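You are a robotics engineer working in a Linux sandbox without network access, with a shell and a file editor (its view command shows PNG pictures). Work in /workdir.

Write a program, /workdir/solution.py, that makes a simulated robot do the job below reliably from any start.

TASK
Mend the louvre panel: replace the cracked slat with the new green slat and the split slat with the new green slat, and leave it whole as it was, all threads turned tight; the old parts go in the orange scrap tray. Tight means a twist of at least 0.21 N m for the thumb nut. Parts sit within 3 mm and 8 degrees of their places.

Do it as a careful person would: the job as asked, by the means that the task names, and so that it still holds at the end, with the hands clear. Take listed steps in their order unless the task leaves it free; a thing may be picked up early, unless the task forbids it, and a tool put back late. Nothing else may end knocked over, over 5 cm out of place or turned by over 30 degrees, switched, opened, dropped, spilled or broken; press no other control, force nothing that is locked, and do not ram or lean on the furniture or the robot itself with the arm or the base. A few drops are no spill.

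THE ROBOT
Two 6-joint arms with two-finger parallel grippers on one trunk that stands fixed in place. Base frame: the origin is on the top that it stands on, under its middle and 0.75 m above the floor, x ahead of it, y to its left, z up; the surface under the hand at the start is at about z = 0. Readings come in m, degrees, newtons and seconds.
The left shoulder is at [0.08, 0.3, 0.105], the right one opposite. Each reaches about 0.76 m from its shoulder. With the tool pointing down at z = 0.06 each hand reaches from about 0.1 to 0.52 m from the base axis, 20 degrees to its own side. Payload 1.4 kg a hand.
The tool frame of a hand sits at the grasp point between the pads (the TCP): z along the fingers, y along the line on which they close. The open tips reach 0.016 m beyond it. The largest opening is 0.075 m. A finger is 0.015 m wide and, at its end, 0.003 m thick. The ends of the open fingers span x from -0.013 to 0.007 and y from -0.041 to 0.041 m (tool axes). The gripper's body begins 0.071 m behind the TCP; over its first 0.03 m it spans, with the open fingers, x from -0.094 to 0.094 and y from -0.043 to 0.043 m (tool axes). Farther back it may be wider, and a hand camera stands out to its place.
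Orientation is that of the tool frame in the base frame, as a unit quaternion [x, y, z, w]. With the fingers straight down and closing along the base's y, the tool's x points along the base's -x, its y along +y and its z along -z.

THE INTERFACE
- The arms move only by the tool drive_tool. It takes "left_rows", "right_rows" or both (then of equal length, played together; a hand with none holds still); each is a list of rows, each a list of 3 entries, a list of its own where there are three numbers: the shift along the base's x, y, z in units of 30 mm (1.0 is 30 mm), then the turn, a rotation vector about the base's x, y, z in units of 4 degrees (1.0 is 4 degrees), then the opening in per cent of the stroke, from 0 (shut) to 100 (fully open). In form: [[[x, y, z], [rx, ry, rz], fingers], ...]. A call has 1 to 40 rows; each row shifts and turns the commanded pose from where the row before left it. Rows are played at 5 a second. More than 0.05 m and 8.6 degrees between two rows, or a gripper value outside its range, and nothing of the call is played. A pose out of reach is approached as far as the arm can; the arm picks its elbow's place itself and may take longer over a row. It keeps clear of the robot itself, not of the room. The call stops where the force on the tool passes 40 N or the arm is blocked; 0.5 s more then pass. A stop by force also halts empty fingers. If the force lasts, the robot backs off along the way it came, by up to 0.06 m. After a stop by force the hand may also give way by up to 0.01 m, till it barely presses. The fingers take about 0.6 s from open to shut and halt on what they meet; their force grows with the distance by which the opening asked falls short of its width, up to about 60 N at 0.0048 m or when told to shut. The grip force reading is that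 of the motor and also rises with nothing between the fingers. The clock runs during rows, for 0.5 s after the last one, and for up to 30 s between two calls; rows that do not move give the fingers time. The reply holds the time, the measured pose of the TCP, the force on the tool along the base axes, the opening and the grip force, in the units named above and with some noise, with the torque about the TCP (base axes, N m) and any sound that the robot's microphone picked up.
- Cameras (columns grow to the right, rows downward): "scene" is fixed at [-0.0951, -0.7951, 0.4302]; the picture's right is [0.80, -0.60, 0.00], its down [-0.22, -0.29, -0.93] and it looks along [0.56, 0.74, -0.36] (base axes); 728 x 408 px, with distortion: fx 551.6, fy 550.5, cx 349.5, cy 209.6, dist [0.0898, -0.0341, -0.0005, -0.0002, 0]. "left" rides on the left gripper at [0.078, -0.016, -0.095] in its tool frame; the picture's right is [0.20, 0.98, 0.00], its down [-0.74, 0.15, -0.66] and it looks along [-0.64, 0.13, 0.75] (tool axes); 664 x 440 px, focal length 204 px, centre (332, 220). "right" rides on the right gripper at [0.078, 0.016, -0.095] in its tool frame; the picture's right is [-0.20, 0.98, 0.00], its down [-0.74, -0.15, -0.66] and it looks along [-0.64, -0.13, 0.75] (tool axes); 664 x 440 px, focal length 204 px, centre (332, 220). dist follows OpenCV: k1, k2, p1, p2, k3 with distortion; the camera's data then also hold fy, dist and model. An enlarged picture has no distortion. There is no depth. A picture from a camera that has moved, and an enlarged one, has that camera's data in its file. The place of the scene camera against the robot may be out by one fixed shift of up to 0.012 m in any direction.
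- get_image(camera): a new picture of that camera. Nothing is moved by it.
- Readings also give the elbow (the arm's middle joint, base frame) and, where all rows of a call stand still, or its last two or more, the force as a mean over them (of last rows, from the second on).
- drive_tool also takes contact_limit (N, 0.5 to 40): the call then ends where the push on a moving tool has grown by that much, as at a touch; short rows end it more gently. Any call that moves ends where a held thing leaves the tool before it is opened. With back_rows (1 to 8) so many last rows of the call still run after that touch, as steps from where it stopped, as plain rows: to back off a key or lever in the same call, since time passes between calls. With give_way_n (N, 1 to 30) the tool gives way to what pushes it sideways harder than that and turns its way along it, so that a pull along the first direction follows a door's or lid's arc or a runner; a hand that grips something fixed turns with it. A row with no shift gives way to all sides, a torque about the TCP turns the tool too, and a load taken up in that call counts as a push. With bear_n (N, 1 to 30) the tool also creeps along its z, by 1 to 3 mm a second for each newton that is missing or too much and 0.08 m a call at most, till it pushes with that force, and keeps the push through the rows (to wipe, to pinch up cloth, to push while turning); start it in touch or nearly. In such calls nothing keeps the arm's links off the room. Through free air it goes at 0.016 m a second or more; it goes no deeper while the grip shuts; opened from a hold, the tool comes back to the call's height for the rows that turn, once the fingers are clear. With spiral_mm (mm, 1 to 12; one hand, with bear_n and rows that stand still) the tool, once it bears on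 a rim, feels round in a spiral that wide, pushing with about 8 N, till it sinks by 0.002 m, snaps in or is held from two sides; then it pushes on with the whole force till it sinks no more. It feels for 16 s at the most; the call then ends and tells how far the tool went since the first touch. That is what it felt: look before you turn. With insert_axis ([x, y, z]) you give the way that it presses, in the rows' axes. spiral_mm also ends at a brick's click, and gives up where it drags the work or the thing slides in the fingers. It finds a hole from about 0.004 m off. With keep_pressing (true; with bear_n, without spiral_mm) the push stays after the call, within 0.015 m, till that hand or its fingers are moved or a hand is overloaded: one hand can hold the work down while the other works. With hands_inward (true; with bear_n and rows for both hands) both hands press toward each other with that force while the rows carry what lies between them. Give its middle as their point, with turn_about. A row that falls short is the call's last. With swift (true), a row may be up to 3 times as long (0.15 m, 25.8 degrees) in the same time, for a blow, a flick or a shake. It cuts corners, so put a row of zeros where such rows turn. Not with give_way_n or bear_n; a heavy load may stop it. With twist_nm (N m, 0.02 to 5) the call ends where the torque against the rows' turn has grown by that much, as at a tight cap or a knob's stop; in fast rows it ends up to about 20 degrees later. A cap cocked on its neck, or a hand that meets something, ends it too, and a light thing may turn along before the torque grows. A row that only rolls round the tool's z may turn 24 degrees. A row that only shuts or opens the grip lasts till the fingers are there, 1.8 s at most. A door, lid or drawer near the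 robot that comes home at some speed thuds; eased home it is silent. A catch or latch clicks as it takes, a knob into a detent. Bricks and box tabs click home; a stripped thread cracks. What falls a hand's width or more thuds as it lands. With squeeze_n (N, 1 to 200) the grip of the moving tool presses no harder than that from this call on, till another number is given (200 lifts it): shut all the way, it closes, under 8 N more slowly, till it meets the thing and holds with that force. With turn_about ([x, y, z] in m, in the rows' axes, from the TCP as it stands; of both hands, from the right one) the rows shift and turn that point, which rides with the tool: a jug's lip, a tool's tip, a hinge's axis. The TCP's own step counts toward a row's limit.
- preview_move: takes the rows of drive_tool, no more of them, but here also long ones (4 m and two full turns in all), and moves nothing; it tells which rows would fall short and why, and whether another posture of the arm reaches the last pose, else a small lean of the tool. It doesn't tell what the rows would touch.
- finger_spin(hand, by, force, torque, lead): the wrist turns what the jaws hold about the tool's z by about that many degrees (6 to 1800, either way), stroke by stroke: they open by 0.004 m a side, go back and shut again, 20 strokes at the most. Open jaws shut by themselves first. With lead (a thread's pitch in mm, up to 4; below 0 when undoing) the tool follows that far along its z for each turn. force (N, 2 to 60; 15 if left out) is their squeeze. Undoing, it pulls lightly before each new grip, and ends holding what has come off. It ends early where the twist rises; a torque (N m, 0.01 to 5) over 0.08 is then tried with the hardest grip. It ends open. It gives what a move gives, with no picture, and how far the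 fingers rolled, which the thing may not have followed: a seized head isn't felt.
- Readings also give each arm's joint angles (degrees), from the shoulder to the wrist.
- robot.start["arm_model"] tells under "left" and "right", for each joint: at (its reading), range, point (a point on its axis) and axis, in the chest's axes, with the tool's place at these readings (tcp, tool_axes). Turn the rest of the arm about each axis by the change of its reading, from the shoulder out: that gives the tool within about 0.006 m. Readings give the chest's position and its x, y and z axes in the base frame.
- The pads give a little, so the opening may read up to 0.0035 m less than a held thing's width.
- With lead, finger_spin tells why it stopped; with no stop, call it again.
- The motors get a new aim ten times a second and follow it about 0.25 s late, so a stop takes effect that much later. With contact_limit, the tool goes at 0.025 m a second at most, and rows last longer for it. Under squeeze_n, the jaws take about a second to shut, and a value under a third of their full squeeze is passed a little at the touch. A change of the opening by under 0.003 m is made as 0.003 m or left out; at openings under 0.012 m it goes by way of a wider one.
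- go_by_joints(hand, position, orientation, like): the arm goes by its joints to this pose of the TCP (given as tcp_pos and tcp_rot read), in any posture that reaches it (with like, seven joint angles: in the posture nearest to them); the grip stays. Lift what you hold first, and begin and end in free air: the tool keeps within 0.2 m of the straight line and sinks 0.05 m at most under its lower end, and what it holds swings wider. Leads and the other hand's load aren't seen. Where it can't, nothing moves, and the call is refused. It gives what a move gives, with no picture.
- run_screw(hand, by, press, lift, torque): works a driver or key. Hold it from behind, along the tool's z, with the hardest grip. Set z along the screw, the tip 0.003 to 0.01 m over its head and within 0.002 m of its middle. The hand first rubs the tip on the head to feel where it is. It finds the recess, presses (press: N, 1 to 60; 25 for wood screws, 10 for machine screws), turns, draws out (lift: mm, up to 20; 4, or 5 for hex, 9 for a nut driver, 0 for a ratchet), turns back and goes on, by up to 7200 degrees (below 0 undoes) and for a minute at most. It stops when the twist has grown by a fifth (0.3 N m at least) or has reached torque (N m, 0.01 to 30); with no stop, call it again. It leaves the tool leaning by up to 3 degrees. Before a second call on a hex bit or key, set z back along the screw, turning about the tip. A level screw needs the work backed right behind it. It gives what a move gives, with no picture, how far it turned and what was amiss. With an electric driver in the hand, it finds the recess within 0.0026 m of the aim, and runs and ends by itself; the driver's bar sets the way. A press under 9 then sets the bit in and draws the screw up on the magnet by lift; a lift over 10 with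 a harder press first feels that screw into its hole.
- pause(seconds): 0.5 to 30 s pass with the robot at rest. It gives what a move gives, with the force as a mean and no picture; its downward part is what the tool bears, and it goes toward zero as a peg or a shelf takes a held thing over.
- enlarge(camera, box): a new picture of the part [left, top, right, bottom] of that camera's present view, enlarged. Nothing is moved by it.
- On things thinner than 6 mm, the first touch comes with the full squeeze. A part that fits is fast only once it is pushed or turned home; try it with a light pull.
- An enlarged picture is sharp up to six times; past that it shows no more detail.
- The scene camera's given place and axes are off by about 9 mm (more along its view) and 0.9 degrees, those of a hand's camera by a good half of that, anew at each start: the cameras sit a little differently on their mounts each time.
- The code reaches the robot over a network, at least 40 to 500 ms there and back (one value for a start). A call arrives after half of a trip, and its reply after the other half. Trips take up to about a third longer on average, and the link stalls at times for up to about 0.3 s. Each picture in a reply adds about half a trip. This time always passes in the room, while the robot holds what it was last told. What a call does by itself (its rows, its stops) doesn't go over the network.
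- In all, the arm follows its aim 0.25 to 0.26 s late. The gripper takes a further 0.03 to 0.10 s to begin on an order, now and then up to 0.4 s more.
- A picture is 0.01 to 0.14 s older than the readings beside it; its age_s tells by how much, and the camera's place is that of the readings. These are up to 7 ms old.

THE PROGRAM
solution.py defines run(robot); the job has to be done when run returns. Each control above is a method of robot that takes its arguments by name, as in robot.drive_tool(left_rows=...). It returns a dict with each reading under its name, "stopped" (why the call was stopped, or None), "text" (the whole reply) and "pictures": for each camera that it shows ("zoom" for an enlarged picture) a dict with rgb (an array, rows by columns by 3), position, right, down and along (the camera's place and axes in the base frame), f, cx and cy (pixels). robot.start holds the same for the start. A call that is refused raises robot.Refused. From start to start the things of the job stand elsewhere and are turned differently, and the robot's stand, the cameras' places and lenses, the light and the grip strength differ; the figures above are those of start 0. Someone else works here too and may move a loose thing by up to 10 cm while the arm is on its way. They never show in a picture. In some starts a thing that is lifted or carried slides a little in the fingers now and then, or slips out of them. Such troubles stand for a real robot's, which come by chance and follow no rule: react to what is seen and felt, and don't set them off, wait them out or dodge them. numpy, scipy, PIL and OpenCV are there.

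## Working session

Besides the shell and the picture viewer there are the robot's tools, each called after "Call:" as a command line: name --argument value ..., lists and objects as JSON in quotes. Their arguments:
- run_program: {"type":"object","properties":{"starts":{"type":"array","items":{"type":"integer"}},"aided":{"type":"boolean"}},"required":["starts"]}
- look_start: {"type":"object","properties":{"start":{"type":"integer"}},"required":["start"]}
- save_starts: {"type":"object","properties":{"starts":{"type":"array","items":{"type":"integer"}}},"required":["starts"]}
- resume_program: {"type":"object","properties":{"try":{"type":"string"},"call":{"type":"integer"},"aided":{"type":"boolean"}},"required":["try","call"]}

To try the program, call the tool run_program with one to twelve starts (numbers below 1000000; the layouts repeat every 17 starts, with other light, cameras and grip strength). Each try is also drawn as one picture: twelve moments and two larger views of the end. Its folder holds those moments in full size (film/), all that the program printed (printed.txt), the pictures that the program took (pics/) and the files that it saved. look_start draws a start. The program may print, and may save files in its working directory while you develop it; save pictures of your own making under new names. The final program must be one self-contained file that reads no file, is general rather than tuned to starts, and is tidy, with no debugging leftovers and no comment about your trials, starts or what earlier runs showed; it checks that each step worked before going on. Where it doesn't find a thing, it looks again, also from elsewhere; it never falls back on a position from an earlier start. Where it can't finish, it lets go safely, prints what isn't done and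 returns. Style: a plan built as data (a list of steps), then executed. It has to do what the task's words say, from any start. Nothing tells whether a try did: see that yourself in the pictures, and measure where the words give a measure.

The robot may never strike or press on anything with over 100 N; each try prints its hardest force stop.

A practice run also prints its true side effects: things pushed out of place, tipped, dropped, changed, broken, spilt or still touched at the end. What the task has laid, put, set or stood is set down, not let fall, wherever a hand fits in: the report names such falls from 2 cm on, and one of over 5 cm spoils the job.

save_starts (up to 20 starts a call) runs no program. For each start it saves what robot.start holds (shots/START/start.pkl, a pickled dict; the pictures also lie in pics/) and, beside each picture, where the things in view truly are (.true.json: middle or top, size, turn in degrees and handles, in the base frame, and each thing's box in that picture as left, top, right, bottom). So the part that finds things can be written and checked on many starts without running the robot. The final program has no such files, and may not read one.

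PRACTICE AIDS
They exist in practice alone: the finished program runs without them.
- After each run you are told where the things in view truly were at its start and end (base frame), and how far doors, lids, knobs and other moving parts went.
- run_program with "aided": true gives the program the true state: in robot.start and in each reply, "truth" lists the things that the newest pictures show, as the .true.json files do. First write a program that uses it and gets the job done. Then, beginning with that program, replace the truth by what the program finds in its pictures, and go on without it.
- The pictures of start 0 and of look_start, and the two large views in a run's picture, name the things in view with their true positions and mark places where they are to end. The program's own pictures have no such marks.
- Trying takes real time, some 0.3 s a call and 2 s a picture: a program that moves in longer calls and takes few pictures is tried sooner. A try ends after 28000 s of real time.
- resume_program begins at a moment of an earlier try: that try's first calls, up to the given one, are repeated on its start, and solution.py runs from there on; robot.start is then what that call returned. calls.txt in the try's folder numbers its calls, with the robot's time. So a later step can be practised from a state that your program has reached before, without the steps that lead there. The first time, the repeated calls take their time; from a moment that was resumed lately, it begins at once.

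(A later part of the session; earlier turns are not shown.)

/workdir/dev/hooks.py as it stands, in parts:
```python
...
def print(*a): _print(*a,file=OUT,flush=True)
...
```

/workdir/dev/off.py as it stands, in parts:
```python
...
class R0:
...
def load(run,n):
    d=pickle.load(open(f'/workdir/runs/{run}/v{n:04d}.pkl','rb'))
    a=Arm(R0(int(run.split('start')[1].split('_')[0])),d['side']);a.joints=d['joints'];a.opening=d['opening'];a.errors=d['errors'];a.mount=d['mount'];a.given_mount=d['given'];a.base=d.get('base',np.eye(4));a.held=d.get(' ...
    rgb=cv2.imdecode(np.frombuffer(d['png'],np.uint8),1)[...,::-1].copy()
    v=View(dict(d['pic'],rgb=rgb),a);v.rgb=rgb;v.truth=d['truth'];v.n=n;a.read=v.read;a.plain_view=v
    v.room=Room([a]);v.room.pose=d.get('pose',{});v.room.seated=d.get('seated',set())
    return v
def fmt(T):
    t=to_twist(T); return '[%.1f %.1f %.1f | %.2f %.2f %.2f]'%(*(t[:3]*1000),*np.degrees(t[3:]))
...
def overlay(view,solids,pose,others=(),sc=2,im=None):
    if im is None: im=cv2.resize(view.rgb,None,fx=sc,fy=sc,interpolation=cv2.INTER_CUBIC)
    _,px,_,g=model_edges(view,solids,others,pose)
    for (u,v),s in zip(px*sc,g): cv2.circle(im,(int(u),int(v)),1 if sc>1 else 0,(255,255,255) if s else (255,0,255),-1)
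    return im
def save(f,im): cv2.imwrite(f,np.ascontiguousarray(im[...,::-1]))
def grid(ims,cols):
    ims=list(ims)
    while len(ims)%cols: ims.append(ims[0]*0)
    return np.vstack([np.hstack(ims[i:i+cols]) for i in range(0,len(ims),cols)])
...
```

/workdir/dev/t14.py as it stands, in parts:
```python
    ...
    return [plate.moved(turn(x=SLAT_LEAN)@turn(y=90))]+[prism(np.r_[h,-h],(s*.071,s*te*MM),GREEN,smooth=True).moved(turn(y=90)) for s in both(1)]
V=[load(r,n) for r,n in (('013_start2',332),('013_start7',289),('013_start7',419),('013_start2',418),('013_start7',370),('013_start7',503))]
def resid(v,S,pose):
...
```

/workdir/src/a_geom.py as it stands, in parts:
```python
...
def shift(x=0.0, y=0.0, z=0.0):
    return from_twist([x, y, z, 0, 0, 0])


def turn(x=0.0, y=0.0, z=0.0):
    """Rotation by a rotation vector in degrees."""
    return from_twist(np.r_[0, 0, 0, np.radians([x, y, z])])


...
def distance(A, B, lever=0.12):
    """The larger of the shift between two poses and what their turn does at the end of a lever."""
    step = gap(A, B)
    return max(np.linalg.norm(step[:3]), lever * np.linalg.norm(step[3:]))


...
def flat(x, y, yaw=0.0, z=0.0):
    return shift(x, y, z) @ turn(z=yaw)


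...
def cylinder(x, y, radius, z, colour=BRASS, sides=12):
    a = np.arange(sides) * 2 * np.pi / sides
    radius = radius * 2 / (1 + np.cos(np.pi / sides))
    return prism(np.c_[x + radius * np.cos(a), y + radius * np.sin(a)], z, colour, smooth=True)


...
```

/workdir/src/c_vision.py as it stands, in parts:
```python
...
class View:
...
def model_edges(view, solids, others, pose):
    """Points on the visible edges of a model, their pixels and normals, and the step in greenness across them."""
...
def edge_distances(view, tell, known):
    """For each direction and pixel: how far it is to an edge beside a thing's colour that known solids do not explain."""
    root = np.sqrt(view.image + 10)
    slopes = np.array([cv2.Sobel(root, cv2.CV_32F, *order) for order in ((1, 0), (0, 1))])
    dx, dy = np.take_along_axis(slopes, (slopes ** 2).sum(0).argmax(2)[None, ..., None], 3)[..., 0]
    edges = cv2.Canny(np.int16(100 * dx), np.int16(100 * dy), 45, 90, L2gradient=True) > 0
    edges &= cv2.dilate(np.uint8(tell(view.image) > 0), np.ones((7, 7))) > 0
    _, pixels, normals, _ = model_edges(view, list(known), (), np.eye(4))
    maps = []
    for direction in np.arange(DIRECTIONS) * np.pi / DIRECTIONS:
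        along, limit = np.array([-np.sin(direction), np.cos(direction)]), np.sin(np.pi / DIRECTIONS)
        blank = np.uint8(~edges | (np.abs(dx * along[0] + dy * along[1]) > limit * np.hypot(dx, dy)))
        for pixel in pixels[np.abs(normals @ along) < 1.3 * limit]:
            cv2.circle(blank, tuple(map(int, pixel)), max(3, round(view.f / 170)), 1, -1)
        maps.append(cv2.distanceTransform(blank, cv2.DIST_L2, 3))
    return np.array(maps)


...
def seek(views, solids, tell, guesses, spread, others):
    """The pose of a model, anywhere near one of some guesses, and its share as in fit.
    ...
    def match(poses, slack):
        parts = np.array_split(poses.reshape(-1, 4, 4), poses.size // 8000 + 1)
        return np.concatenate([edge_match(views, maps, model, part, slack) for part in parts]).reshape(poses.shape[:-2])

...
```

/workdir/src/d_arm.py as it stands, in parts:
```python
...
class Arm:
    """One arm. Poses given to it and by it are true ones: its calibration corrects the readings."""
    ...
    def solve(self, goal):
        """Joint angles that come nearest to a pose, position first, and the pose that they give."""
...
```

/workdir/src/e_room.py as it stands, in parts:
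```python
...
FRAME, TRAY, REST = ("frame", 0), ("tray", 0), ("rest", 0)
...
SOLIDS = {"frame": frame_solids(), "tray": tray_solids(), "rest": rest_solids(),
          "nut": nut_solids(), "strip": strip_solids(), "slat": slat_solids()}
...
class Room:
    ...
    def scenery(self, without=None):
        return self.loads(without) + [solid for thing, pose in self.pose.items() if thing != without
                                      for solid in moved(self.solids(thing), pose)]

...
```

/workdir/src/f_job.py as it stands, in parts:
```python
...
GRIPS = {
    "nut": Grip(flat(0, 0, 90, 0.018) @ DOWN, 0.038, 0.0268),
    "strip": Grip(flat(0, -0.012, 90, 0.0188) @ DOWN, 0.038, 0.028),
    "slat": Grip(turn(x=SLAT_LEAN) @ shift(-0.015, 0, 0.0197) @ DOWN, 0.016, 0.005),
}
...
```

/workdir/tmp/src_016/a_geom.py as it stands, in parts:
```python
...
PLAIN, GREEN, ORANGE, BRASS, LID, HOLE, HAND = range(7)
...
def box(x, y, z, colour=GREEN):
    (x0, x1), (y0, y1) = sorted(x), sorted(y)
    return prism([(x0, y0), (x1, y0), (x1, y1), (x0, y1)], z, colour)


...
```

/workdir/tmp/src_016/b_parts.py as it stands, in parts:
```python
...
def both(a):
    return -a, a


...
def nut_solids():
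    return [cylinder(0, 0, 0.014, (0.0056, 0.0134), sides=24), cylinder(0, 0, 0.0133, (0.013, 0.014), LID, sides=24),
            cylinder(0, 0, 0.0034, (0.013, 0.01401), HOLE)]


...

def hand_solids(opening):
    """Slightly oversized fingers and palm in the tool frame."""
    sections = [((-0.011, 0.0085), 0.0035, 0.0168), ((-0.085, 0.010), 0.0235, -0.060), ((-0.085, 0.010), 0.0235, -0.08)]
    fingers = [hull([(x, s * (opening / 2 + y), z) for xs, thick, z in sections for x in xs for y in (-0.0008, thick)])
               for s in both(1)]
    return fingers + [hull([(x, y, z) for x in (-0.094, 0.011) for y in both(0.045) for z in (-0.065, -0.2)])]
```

```bash
cd /workdir; cat > dev/t15.py <<'E'
exec(open('/workdir/dev/off.py').read())
import time
ims=[]
def trial(run,ns,kind,tell,guesses,spread,without=None,others=None):
    vs=[load(run,n) for n in ns]; t=time.time()
    others=vs[0].room.scenery(without) if others is None else others
    pose,share=seek(vs,SOLIDS[kind],tell,guesses,spread,others)
    print(run,ns,fmt(pose),'%.2f'%share,'%.1fs'%(time.time()-t),[(t['centre'],t['yaw'],t['tilt']) for t in vs[0].truth or [] if kind in t['name'] and np.linalg.norm(np.array(t['centre'])-pose[:3,3])<.04])
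    for v in vs[-2:]: ims.append(cv2.resize(overlay(v,SOLIDS[kind],pose,others),(500,331),interpolation=cv2.INTER_AREA))
    return pose
P=flat(.43,-.39,0,.007)
trial('015_start7',[753,756],'nut',is_brass,[P@turn(x=a)@shift(z=-.007) for a in (0,180)]+[P@turn(z=a)@turn(x=90)@shift(z=-.007) for a in (0,90,180,270)],(20,20,20,15,15,15),('nut',1))
P=flat(.3107,.05,0,.015)
trial('015_start2',[345,347,349],'slat',is_green,[P@turn(x=a) for a in (0,60,120)],(20,20,20,20,6,12),('slat',4))
trial('015_start7',[664,666,668],'strip',is_green,[flat(.267,-.43,-80,.015)@turn(y=a) for a in (0,90)],(25,25,15,6,15,12),('strip',-1))
v=load('016_start29',391); k=[k for k in v.room.pose if k[0]=='slat' and 'new' in str(k[1])]; print({a:fmt(v.room.pose[a]) for a in k})
trial('016_start29',[391,394],'slat',is_green,[v.room.pose[k[0]]],(10,10,10,5,3,3),k[0])
save('tmp/a.png',grid(ims,2 if len(ims)<5 else 3))
E
python3 dev/t15.py
```

```text
Traceback (most recent call last):
  File "/workdir/dev/t15.py", line 1, in <module>
    exec(open('/workdir/dev/off.py').read())
    ~~~~^^^^^^^^^^^^^^^^^^^^^^^^^^^^^^^^^^^^
  File "<string>", line 4, in <module>
  File "src", line 822, in <module>
NameError: name 'rest_solids' is not defined. Did you mean: 'slat_solids'?
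```

```bash
cd /workdir; python3 - <<'E'
p='src/b_parts.py'; s=open(p).read()
s=s.replace('''            cylinder(0, 0, 0.0034, (0.013, 0.01401), HOLE)]
''','''            cylinder(0, 0, 0.0074, (0, 0.0057), sides=16), cylinder(0, 0, 0.0034, (0.013, 0.01401), HOLE)]
''')
s=s.replace('''def hand_solids(opening):''','''def rest_solids():
    bars = [box((s * 0.077, s * 0.087), both(0.049), (0, 0.024), PLAIN) for s in both(1)]
    return bars + [box(both(0.1), both(0.065), (0, 0.006), PLAIN)]


def hand_solids(opening):''')
open(p,'w').write(s)
E
python3 dev/t15.py
```

```text
DEV seek []
015_start7 [753, 756] [430.0 -390.0 0.0 | 0.00 0.00 0.00] 0.00 1.9s [([0.452, -0.415, 0.021], 73.0, 1)]
DEV seek [('0.54 0.55', '[314.4 32.5 12.2 | 66.52 2.17 -2.29]'), ('0.54 0.58', '[314.3 32.5 13.7 | 68.23 2.87 -2.79]'), ('0.53 0.41', '[316.1 32.8 8.5 | 55.74 1.10 -1.67]')]
015_start2 [345, 347, 349] [314.4 32.5 12.2 | 66.52 2.17 -2.29] 0.55 1.7s [([0.318, 0.032, 0.008], -91.0, 62)]
DEV seek [('0.63 1.00', '[265.0 -451.1 2.3 | 1.51 3.80 -91.03]'), ('0.62 0.02', '[264.1 -452.7 2.2 | -6.00 -4.31 -90.86]'), ('0.62 1.00', '[265.3 -452.9 1.8 | -7.20 -5.12 -90.75]')]
015_start7 [664, 666, 668] [265.0 -451.1 2.3 | 1.51 3.80 -91.03] 1.00 1.3s [([0.261, -0.454, 0.005], 179.0, 0)]
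{('slat', 'new 0'): '[348.3 163.0 29.4 | 1.61 -0.46 -7.06]', ('slat', 'new 1'): '[343.7 224.2 28.6 | 0.46 0.05 -7.39]'}
DEV seek [('0.64 0.35', '[337.5 164.2 32.2 | 1.91 -3.57 -9.68]'), ('0.64 0.46', '[337.3 162.4 34.7 | 0.35 -0.90 -7.66]'), ('0.61 0.27', '[338.0 168.3 27.1 | 2.80 -2.64 -8.65]')]
016_start29 [391, 394] [337.5 164.2 32.2 | 1.91 -3.57 -9.68] 0.35 0.6s [([0.312, 0.164, 0.03], -97.0, 0)]
```

View /workdir/tmp/a.png

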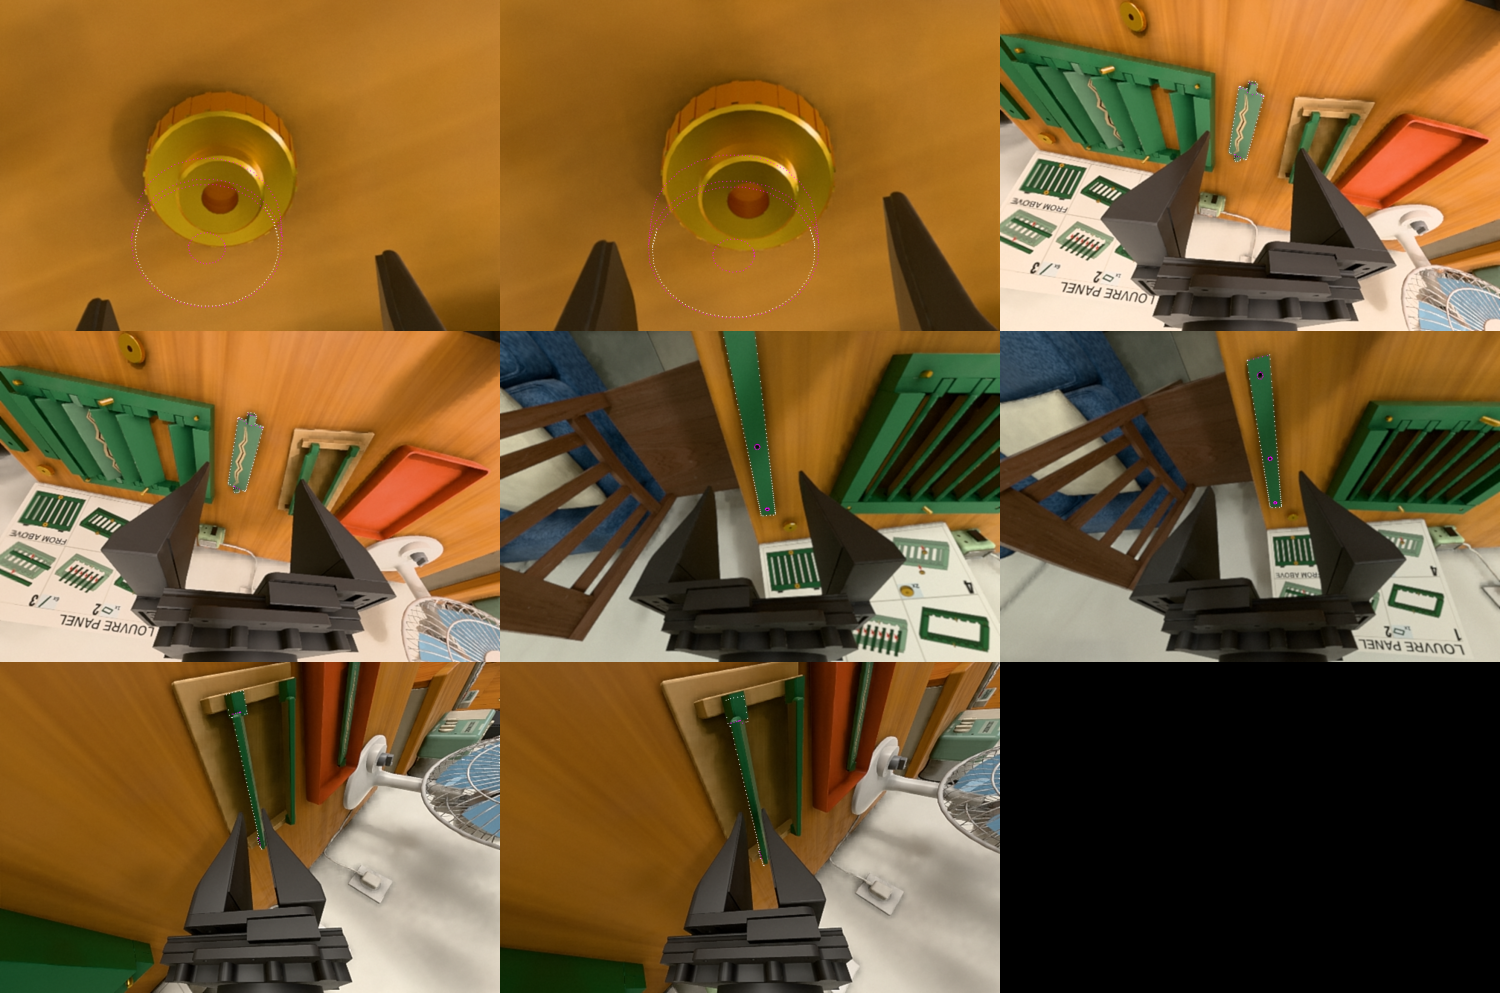

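```bash
cd /workdir; cat > dev/t16.py <<'E'
exec(open('/workdir/dev/off.py').read())
ims=[]
for run,n,tell,wo in(('015_start7',753,is_brass,('nut',1)),('015_start7',748,is_brass,('nut',1)),('015_start2',347,is_green,('slat',4)),('013_start2',233,is_brass,('nut',1))):
    v=load(run,n); m=edge_distances(v,tell,v.room.scenery(wo)); im=v.rgb.copy(); im[(tell(v.image)>0)]//=2; im[m.min(0)==0]=255; ims.append(im)
save('tmp/a.png',grid(ims,2))
v=load('016_start29',391); print(fmt(v.room.pose[FRAME]))
for n in (2,12,14):
    print([(t['centre'],t['yaw']) for t in load('016_start29',n).truth if 'frame' in t['name']])
E
python3 dev/t16.py
```

```text
[339.6 -198.7 -1.3 | 0.01 0.14 -1.56]
[([0.328, -0.19, 0.025], -92.0)]
[([0.328, -0.19, 0.025], -92.0)]
[([0.328, -0.19, 0.025], -92.0)]
```

View /workdir/tmp/a.png

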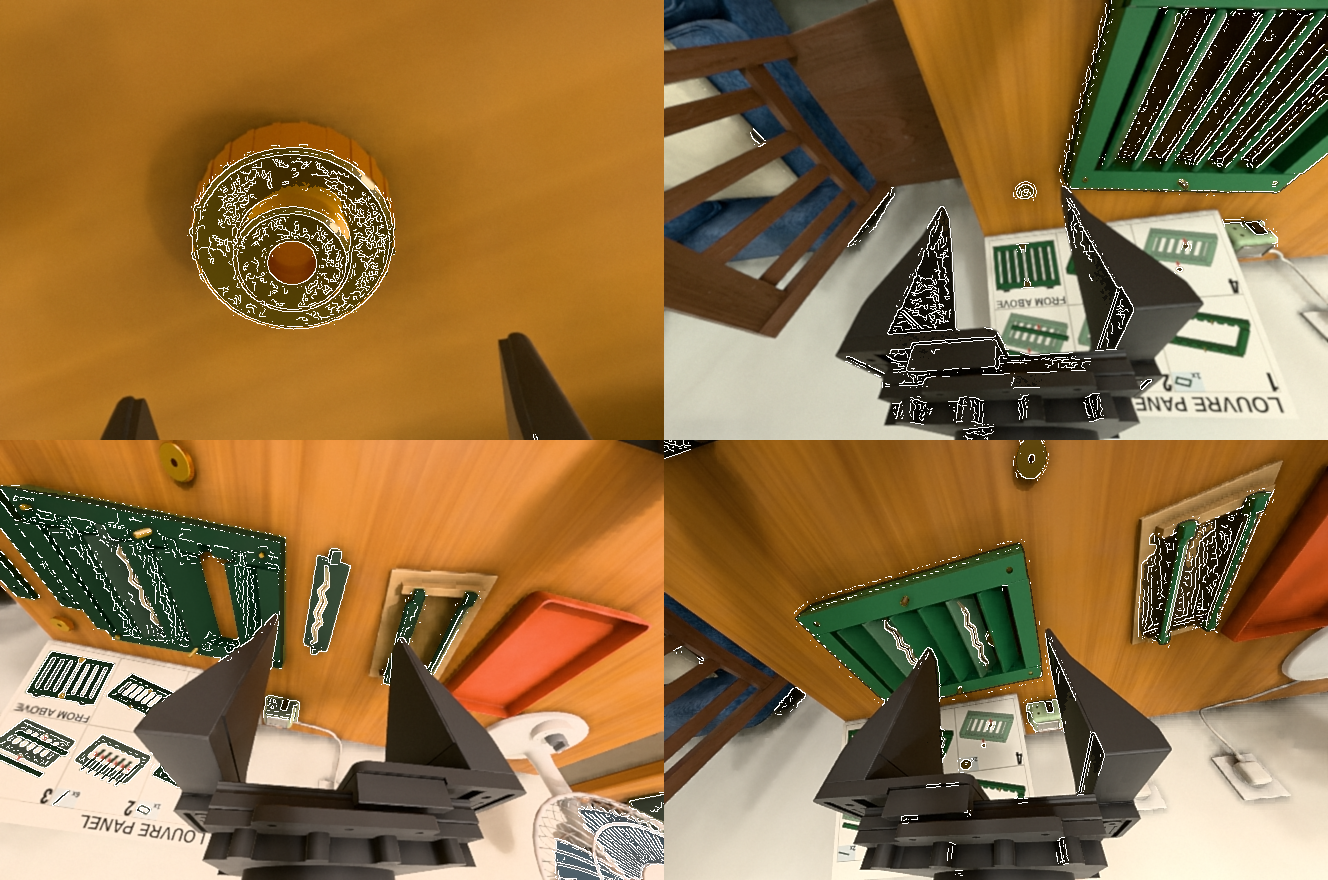

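```bash
cd /workdir; python3 - <<'E'
p='src/c_vision.py'; s=open(p).read()
s=s.replace('''    root = np.sqrt(view.image + 10)
    slopes = np.array([cv2.Sobel(root, cv2.CV_32F, *order) for order in ((1, 0), (0, 1))])
    dx, dy = np.take_along_axis(slopes, (slopes ** 2).sum(0).argmax(2)[None, ..., None], 3)[..., 0]
    edges = cv2.Canny(np.int16(100 * dx), np.int16(100 * dy), 45, 90, L2gradient=True) > 0
    edges &= cv2.dilate(np.uint8(tell(view.image) > 0), np.ones((7, 7))) > 0
    _, pixels, normals, _ = model_edges(view, list(known), (), np.eye(4))
''','''    blur = 0.5 + view.f / 800
    root = cv2.GaussianBlur(np.sqrt(view.image + 25), (0, 0), blur)
    slopes = np.array([cv2.Sobel(root, cv2.CV_32F, *order) for order in ((1, 0), (0, 1))]) * 100 * blur
    dx, dy = np.take_along_axis(slopes, (slopes ** 2).sum(0).argmax(2)[None, ..., None], 3)[..., 0]
    least = max(50, 3.5 * np.percentile(np.hypot(dx, dy), 40))
    edges = cv2.Canny(np.int16(dx), np.int16(dy), least, 1.8 * least, L2gradient=True) > 0
    coloured = (tell(view.image) > 0) & (view.image.max(2) > 30)
    edges &= cv2.dilate(np.uint8(coloured), np.ones((2 * round(view.f / 70) + 1,) * 2)) > 0
    _, pixels, normals, _ = model_edges(view, list(known), (), np.eye(4))
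''')
s=s.replace('''        for pixel in pixels[np.abs(normals @ along) < 1.3 * limit]:
            cv2.circle(blank, tuple(map(int, pixel)), max(3, round(view.f / 170)), 1, -1)
''','''        strokes = pixels[np.abs(normals @ along) < 1.5 * limit][:, None] + np.outer(both(4), along)
        cv2.polylines(blank, list(np.int32(strokes)), False, 1, max(5, round(view.f / 90)))
''')
open(p,'w').write(s)
E
python3 dev/t16.py; python3 dev/t15.py | cut -c1-250;  python3 dev/t16.py >/dev/null
```

```text
[339.6 -198.7 -1.3 | 0.01 0.14 -1.56]
[([0.328, -0.19, 0.025], -92.0)]
[([0.328, -0.19, 0.025], -92.0)]
[([0.328, -0.19, 0.025], -92.0)]
DEV seek [('0.76 0.27', '[423.8 -398.5 15.0 | -164.53 -7.49 -12.37]'), ('0.76 0.25', '[423.6 -399.2 16.3 | -93.13 136.67 14.26]')]
015_start7 [753, 756] [423.8 -398.5 15.0 | -164.53 -7.49 -12.37] 0.27 2.2s [([0.452, -0.415, 0.021], 73.0, 1)]
DEV seek [('0.54 0.48', '[314.6 32.9 9.7 | 50.58 1.32 -1.64]'), ('0.53 0.54', '[314.3 32.5 13.1 | 68.38 2.46 -2.48]'), ('0.50 0.54', '[314.6 32.5 11.8 | 62.78 2.29 -2.38]')]
015_start2 [345, 347, 349] [314.6 32.9 9.7 | 50.58 1.32 -1.64] 0.48 1.9s [([0.318, 0.032, 0.008], -91.0, 62)]
DEV seek [('0.64 1.00', '[265.6 -451.3 1.0 | 1.16 2.95 -91.00]'), ('0.63 1.00', '[266.0 -451.2 0.4 | 1.67 3.31 -90.99]'), ('0.63 1.00', '[265.1 -453.1 2.3 | -8.16 -5.92 -90.68]')]
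015_start7 [664, 666, 668] [265.6 -451.3 1.0 | 1.16 2.95 -91.00] 1.00 1.5s [([0.261, -0.454, 0.005], 179.0, 0)]
{('slat', 'new 0'): '[348.3 163.0 29.4 | 1.61 -0.46 -7.06]', ('slat', 'new 1'): '[343.7 224.2 28.6 | 0.46 0.05 -7.39]'}
DEV seek [('0.62 0.30', '[337.8 167.7 23.9 | -3.63 -1.57 -8.55]'), ('0.62 0.37', '[337.5 164.4 32.3 | 2.43 -3.71 -9.74]'), ('0.58 0.43', '[336.3 161.8 36.2 | 0.87 -0.08 -7.12]')]
016_start29 [391, 394] [337.8 167.7 23.9 | -3.63 -1.57 -8.55] 0.30 0.7s [([0.312, 0.164, 0.03], -97.0, 0), ([0.316, 0.194, 0.012], -97.0, 0)]
```

View /workdir/tmp/a.png

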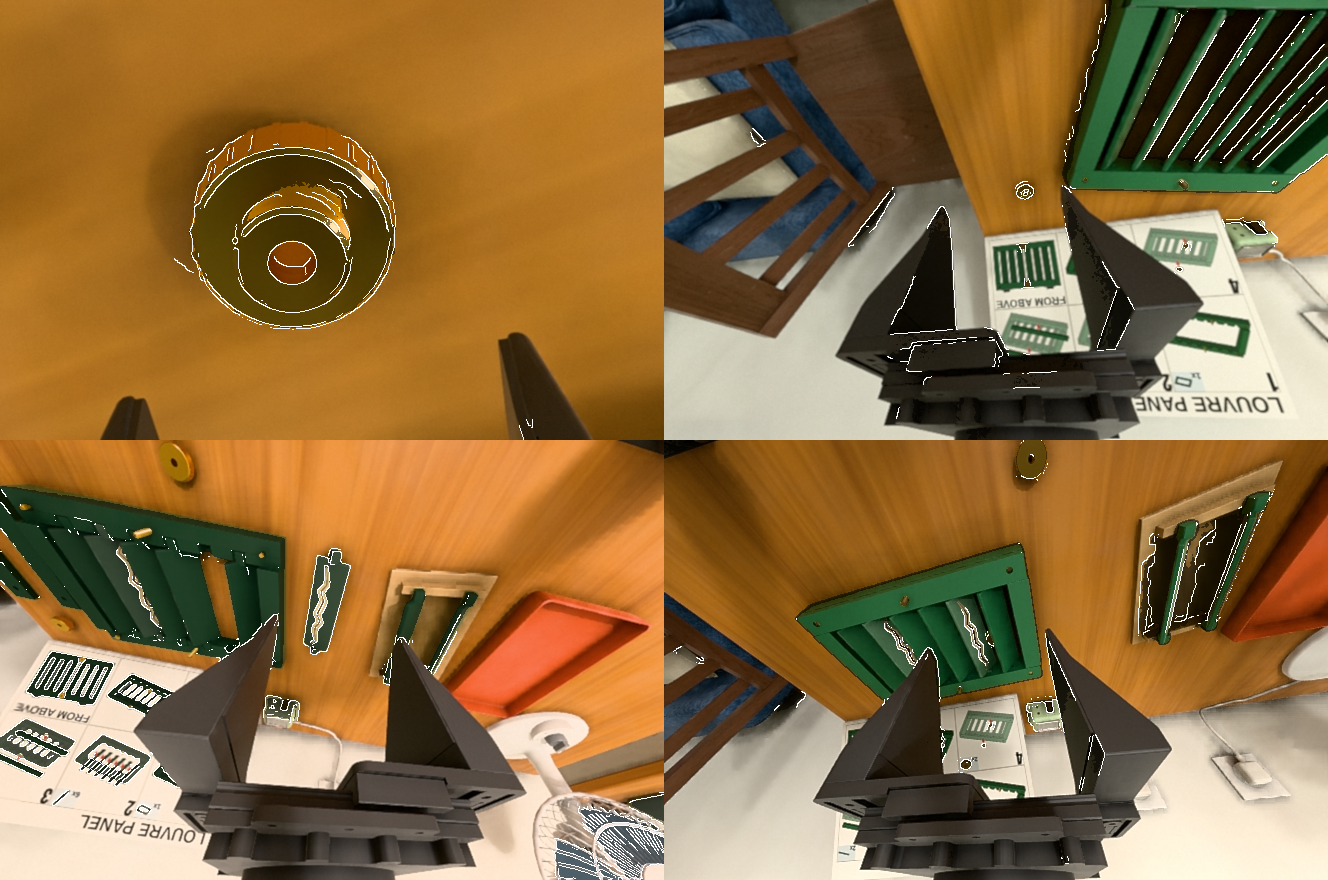

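```bash
cd /workdir; python3 - <<'E'
import re,glob,numpy as np
F=[]
for f in glob.glob('runs/016_start*/log.txt'):
    for l in open(f):
        m=re.match(r'#(\d+) t=\S+ (\w+) n=(\d+) (\{.*?\}) pos (\[.*?\]) F (\[.*?\]) T (\[.*?\]) open',l)
        if m and m.group(4)=='{}' and int(m.group(3))>=3: F.append((np.linalg.norm(eval(m.group(6))),f[5:16],m.group(1),m.group(3),m.group(5)))
F.sort(reverse=True); a=np.array([f[0] for f in F]); print(len(a),np.percentile(a,[50,90,99,99.5]))
for f in [f for f in F if f[3] not in('4','21')][:14]: print(f)
E
cat > dev/t17.py <<'E'
exec(open('/workdir/dev/off.py').read())
import json
for s in range(17):
    a=Arm(R0(s),'right'); T={}
    for f in glob.glob(f'/workdir/shots/{s}/pics/*.true.json'):
        d=json.load(open(f)); d=d if isinstance(d,list) else d['things']
        for t in d:
            if t['name']=='green slat' and t['centre'][1]>0.1: T[round(t['centre'][1],3)]=t
    out=[]
    for y,t in sorted(T.items()):
        P=flat(*t['centre'][:2],t['yaw']+90,.03)@GRIPS['slat'].tool
        out.append([round(distance(g,a.solve(g)[1])*1000,1) for g in (P,P@shift(z=-.04),P@shift(y=.04,z=-.06))])
    print(s,[t['centre'][:2] for y,t in sorted(T.items())],np.array(out).tolist())
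print(np.degrees(a.limits).round().tolist())
E
python3 dev/t17.py
```

```text
2733 [1.13578167 2.45845359 5.07612274 5.83769061]
(np.float64(29.50406751619173), '016_start20', '931', '3', '[ 198.  -105.4   51.2]')
(np.float64(28.05369850839636), '016_start20', '965', '3', '[ 198.3 -105.    52.7]')
(np.float64(27.64669962219722), '016_start20', '948', '3', '[ 198.6 -106.3   53.1]')
(np.float64(5.938013135721409), '016_start20', '40', '7', '[ 307.8 -116.8  132.1]')
(np.float64(5.629387178015028), '016_start30', '3', '11', '[328.4   2.1 100.8]')
(np.float64(5.495452665613635), '016_start22', '422', '11', '[222.6  61.  196.2]')
(np.float64(5.448853090330111), '016_start26', '508', '3', '[305.  206.1  48.9]')
(np.float64(5.2583267300539625), '016_start23', '388', '3', '[340.8 122.6  43.7]')
(np.float64(5.0852728540364485), '016_start30', '40', '7', '[ 271.8 -110.1  130.2]')
(np.float64(5.056678751908213), '016_start28', '3', '12', '[353.8  13.5  97.9]')
(np.float64(5.015974481593781), '016_start23', '518', '3', '[333.5 175.   50.7]')
(np.float64(4.964876634922563), '016_start22', '201', '3', '[ 461.1 -404.9   37.7]')
(np.float64(4.947726750741193), '016_start22', '36', '17', '[249.9 -19.6 169.4]')
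(np.float64(4.904079934095692), '016_start20', '293', '20', '[227.8  75.8 196.2]')
0 [[0.318, 0.15], [0.333, 0.21]] [[0.0, 0.0, 0.0], [0.0, 0.0, 0.0]]
1 [[0.344, 0.144], [0.33, 0.204]] [[0.0, 0.0, 0.0], [0.0, 0.0, 0.0]]
2 [[0.33, 0.158], [0.319, 0.219]] [[0.0, 0.0, 0.0], [0.0, 0.0, 0.0]]
3 [[0.318, 0.176], [0.322, 0.238]] [[0.0, 0.0, 0.0], [0.0, 0.0, 0.0]]
4 [[0.338, 0.146], [0.34, 0.208]] [[0.0, 0.0, 0.0], [0.0, 0.0, 0.0]]
5 [[0.329, 0.163], [0.33, 0.225]] [[0.0, 0.0, 0.0], [0.0, 0.0, 0.0]]
6 [[0.346, 0.152], [0.335, 0.213]] [[0.0, 0.0, 0.0], [0.0, 0.0, 0.0]]
7 [[0.329, 0.181], [0.328, 0.243]] [[0.0, 0.0, 0.0], [0.0, 0.0, 0.0]]
8 [[0.337, 0.17], [0.335, 0.232]] [[0.0, 0.0, 0.0], [0.0, 0.0, 0.0]]
9 [[0.323, 0.152], [0.318, 0.214]] [[0.0, 0.0, 0.0], [0.0, 0.0, 0.0]]
10 [[0.272, 0.168], [0.264, 0.23]] [[0.0, 0.0, 0.0], [0.0, 0.0, 0.0]]
11 [[0.343, 0.146], [0.346, 0.207]] [[0.0, 0.0, 0.0], [0.0, 0.0, 0.0]]
12 [[0.312, 0.164], [0.32, 0.225]] [[0.0, 0.0, 0.0], [0.0, 0.0, 0.0]]
13 [[0.262, 0.171], [0.269, 0.233]] [[0.0, 0.0, 0.0], [0.0, 0.0, 0.0]]
14 [[0.333, 0.151], [0.32, 0.211]] [[0.0, 0.0, 0.0], [0.0, 0.0, 0.0]]
15 [[0.346, 0.16], [0.34, 0.222]] [[0.0, 0.0, 0.0], [0.0, 0.0, 0.0]]
16 [[0.311, 0.138], [0.313, 0.2]] [[0.0, 0.0, 0.0], [0.0, 0.0, 0.0]]
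[[-148.0, 173.0], [-88.0, 118.0], [2.0, 175.0], [-88.0, 88.0], [2.0, 178.0], [-118.0, 118.0]]
```

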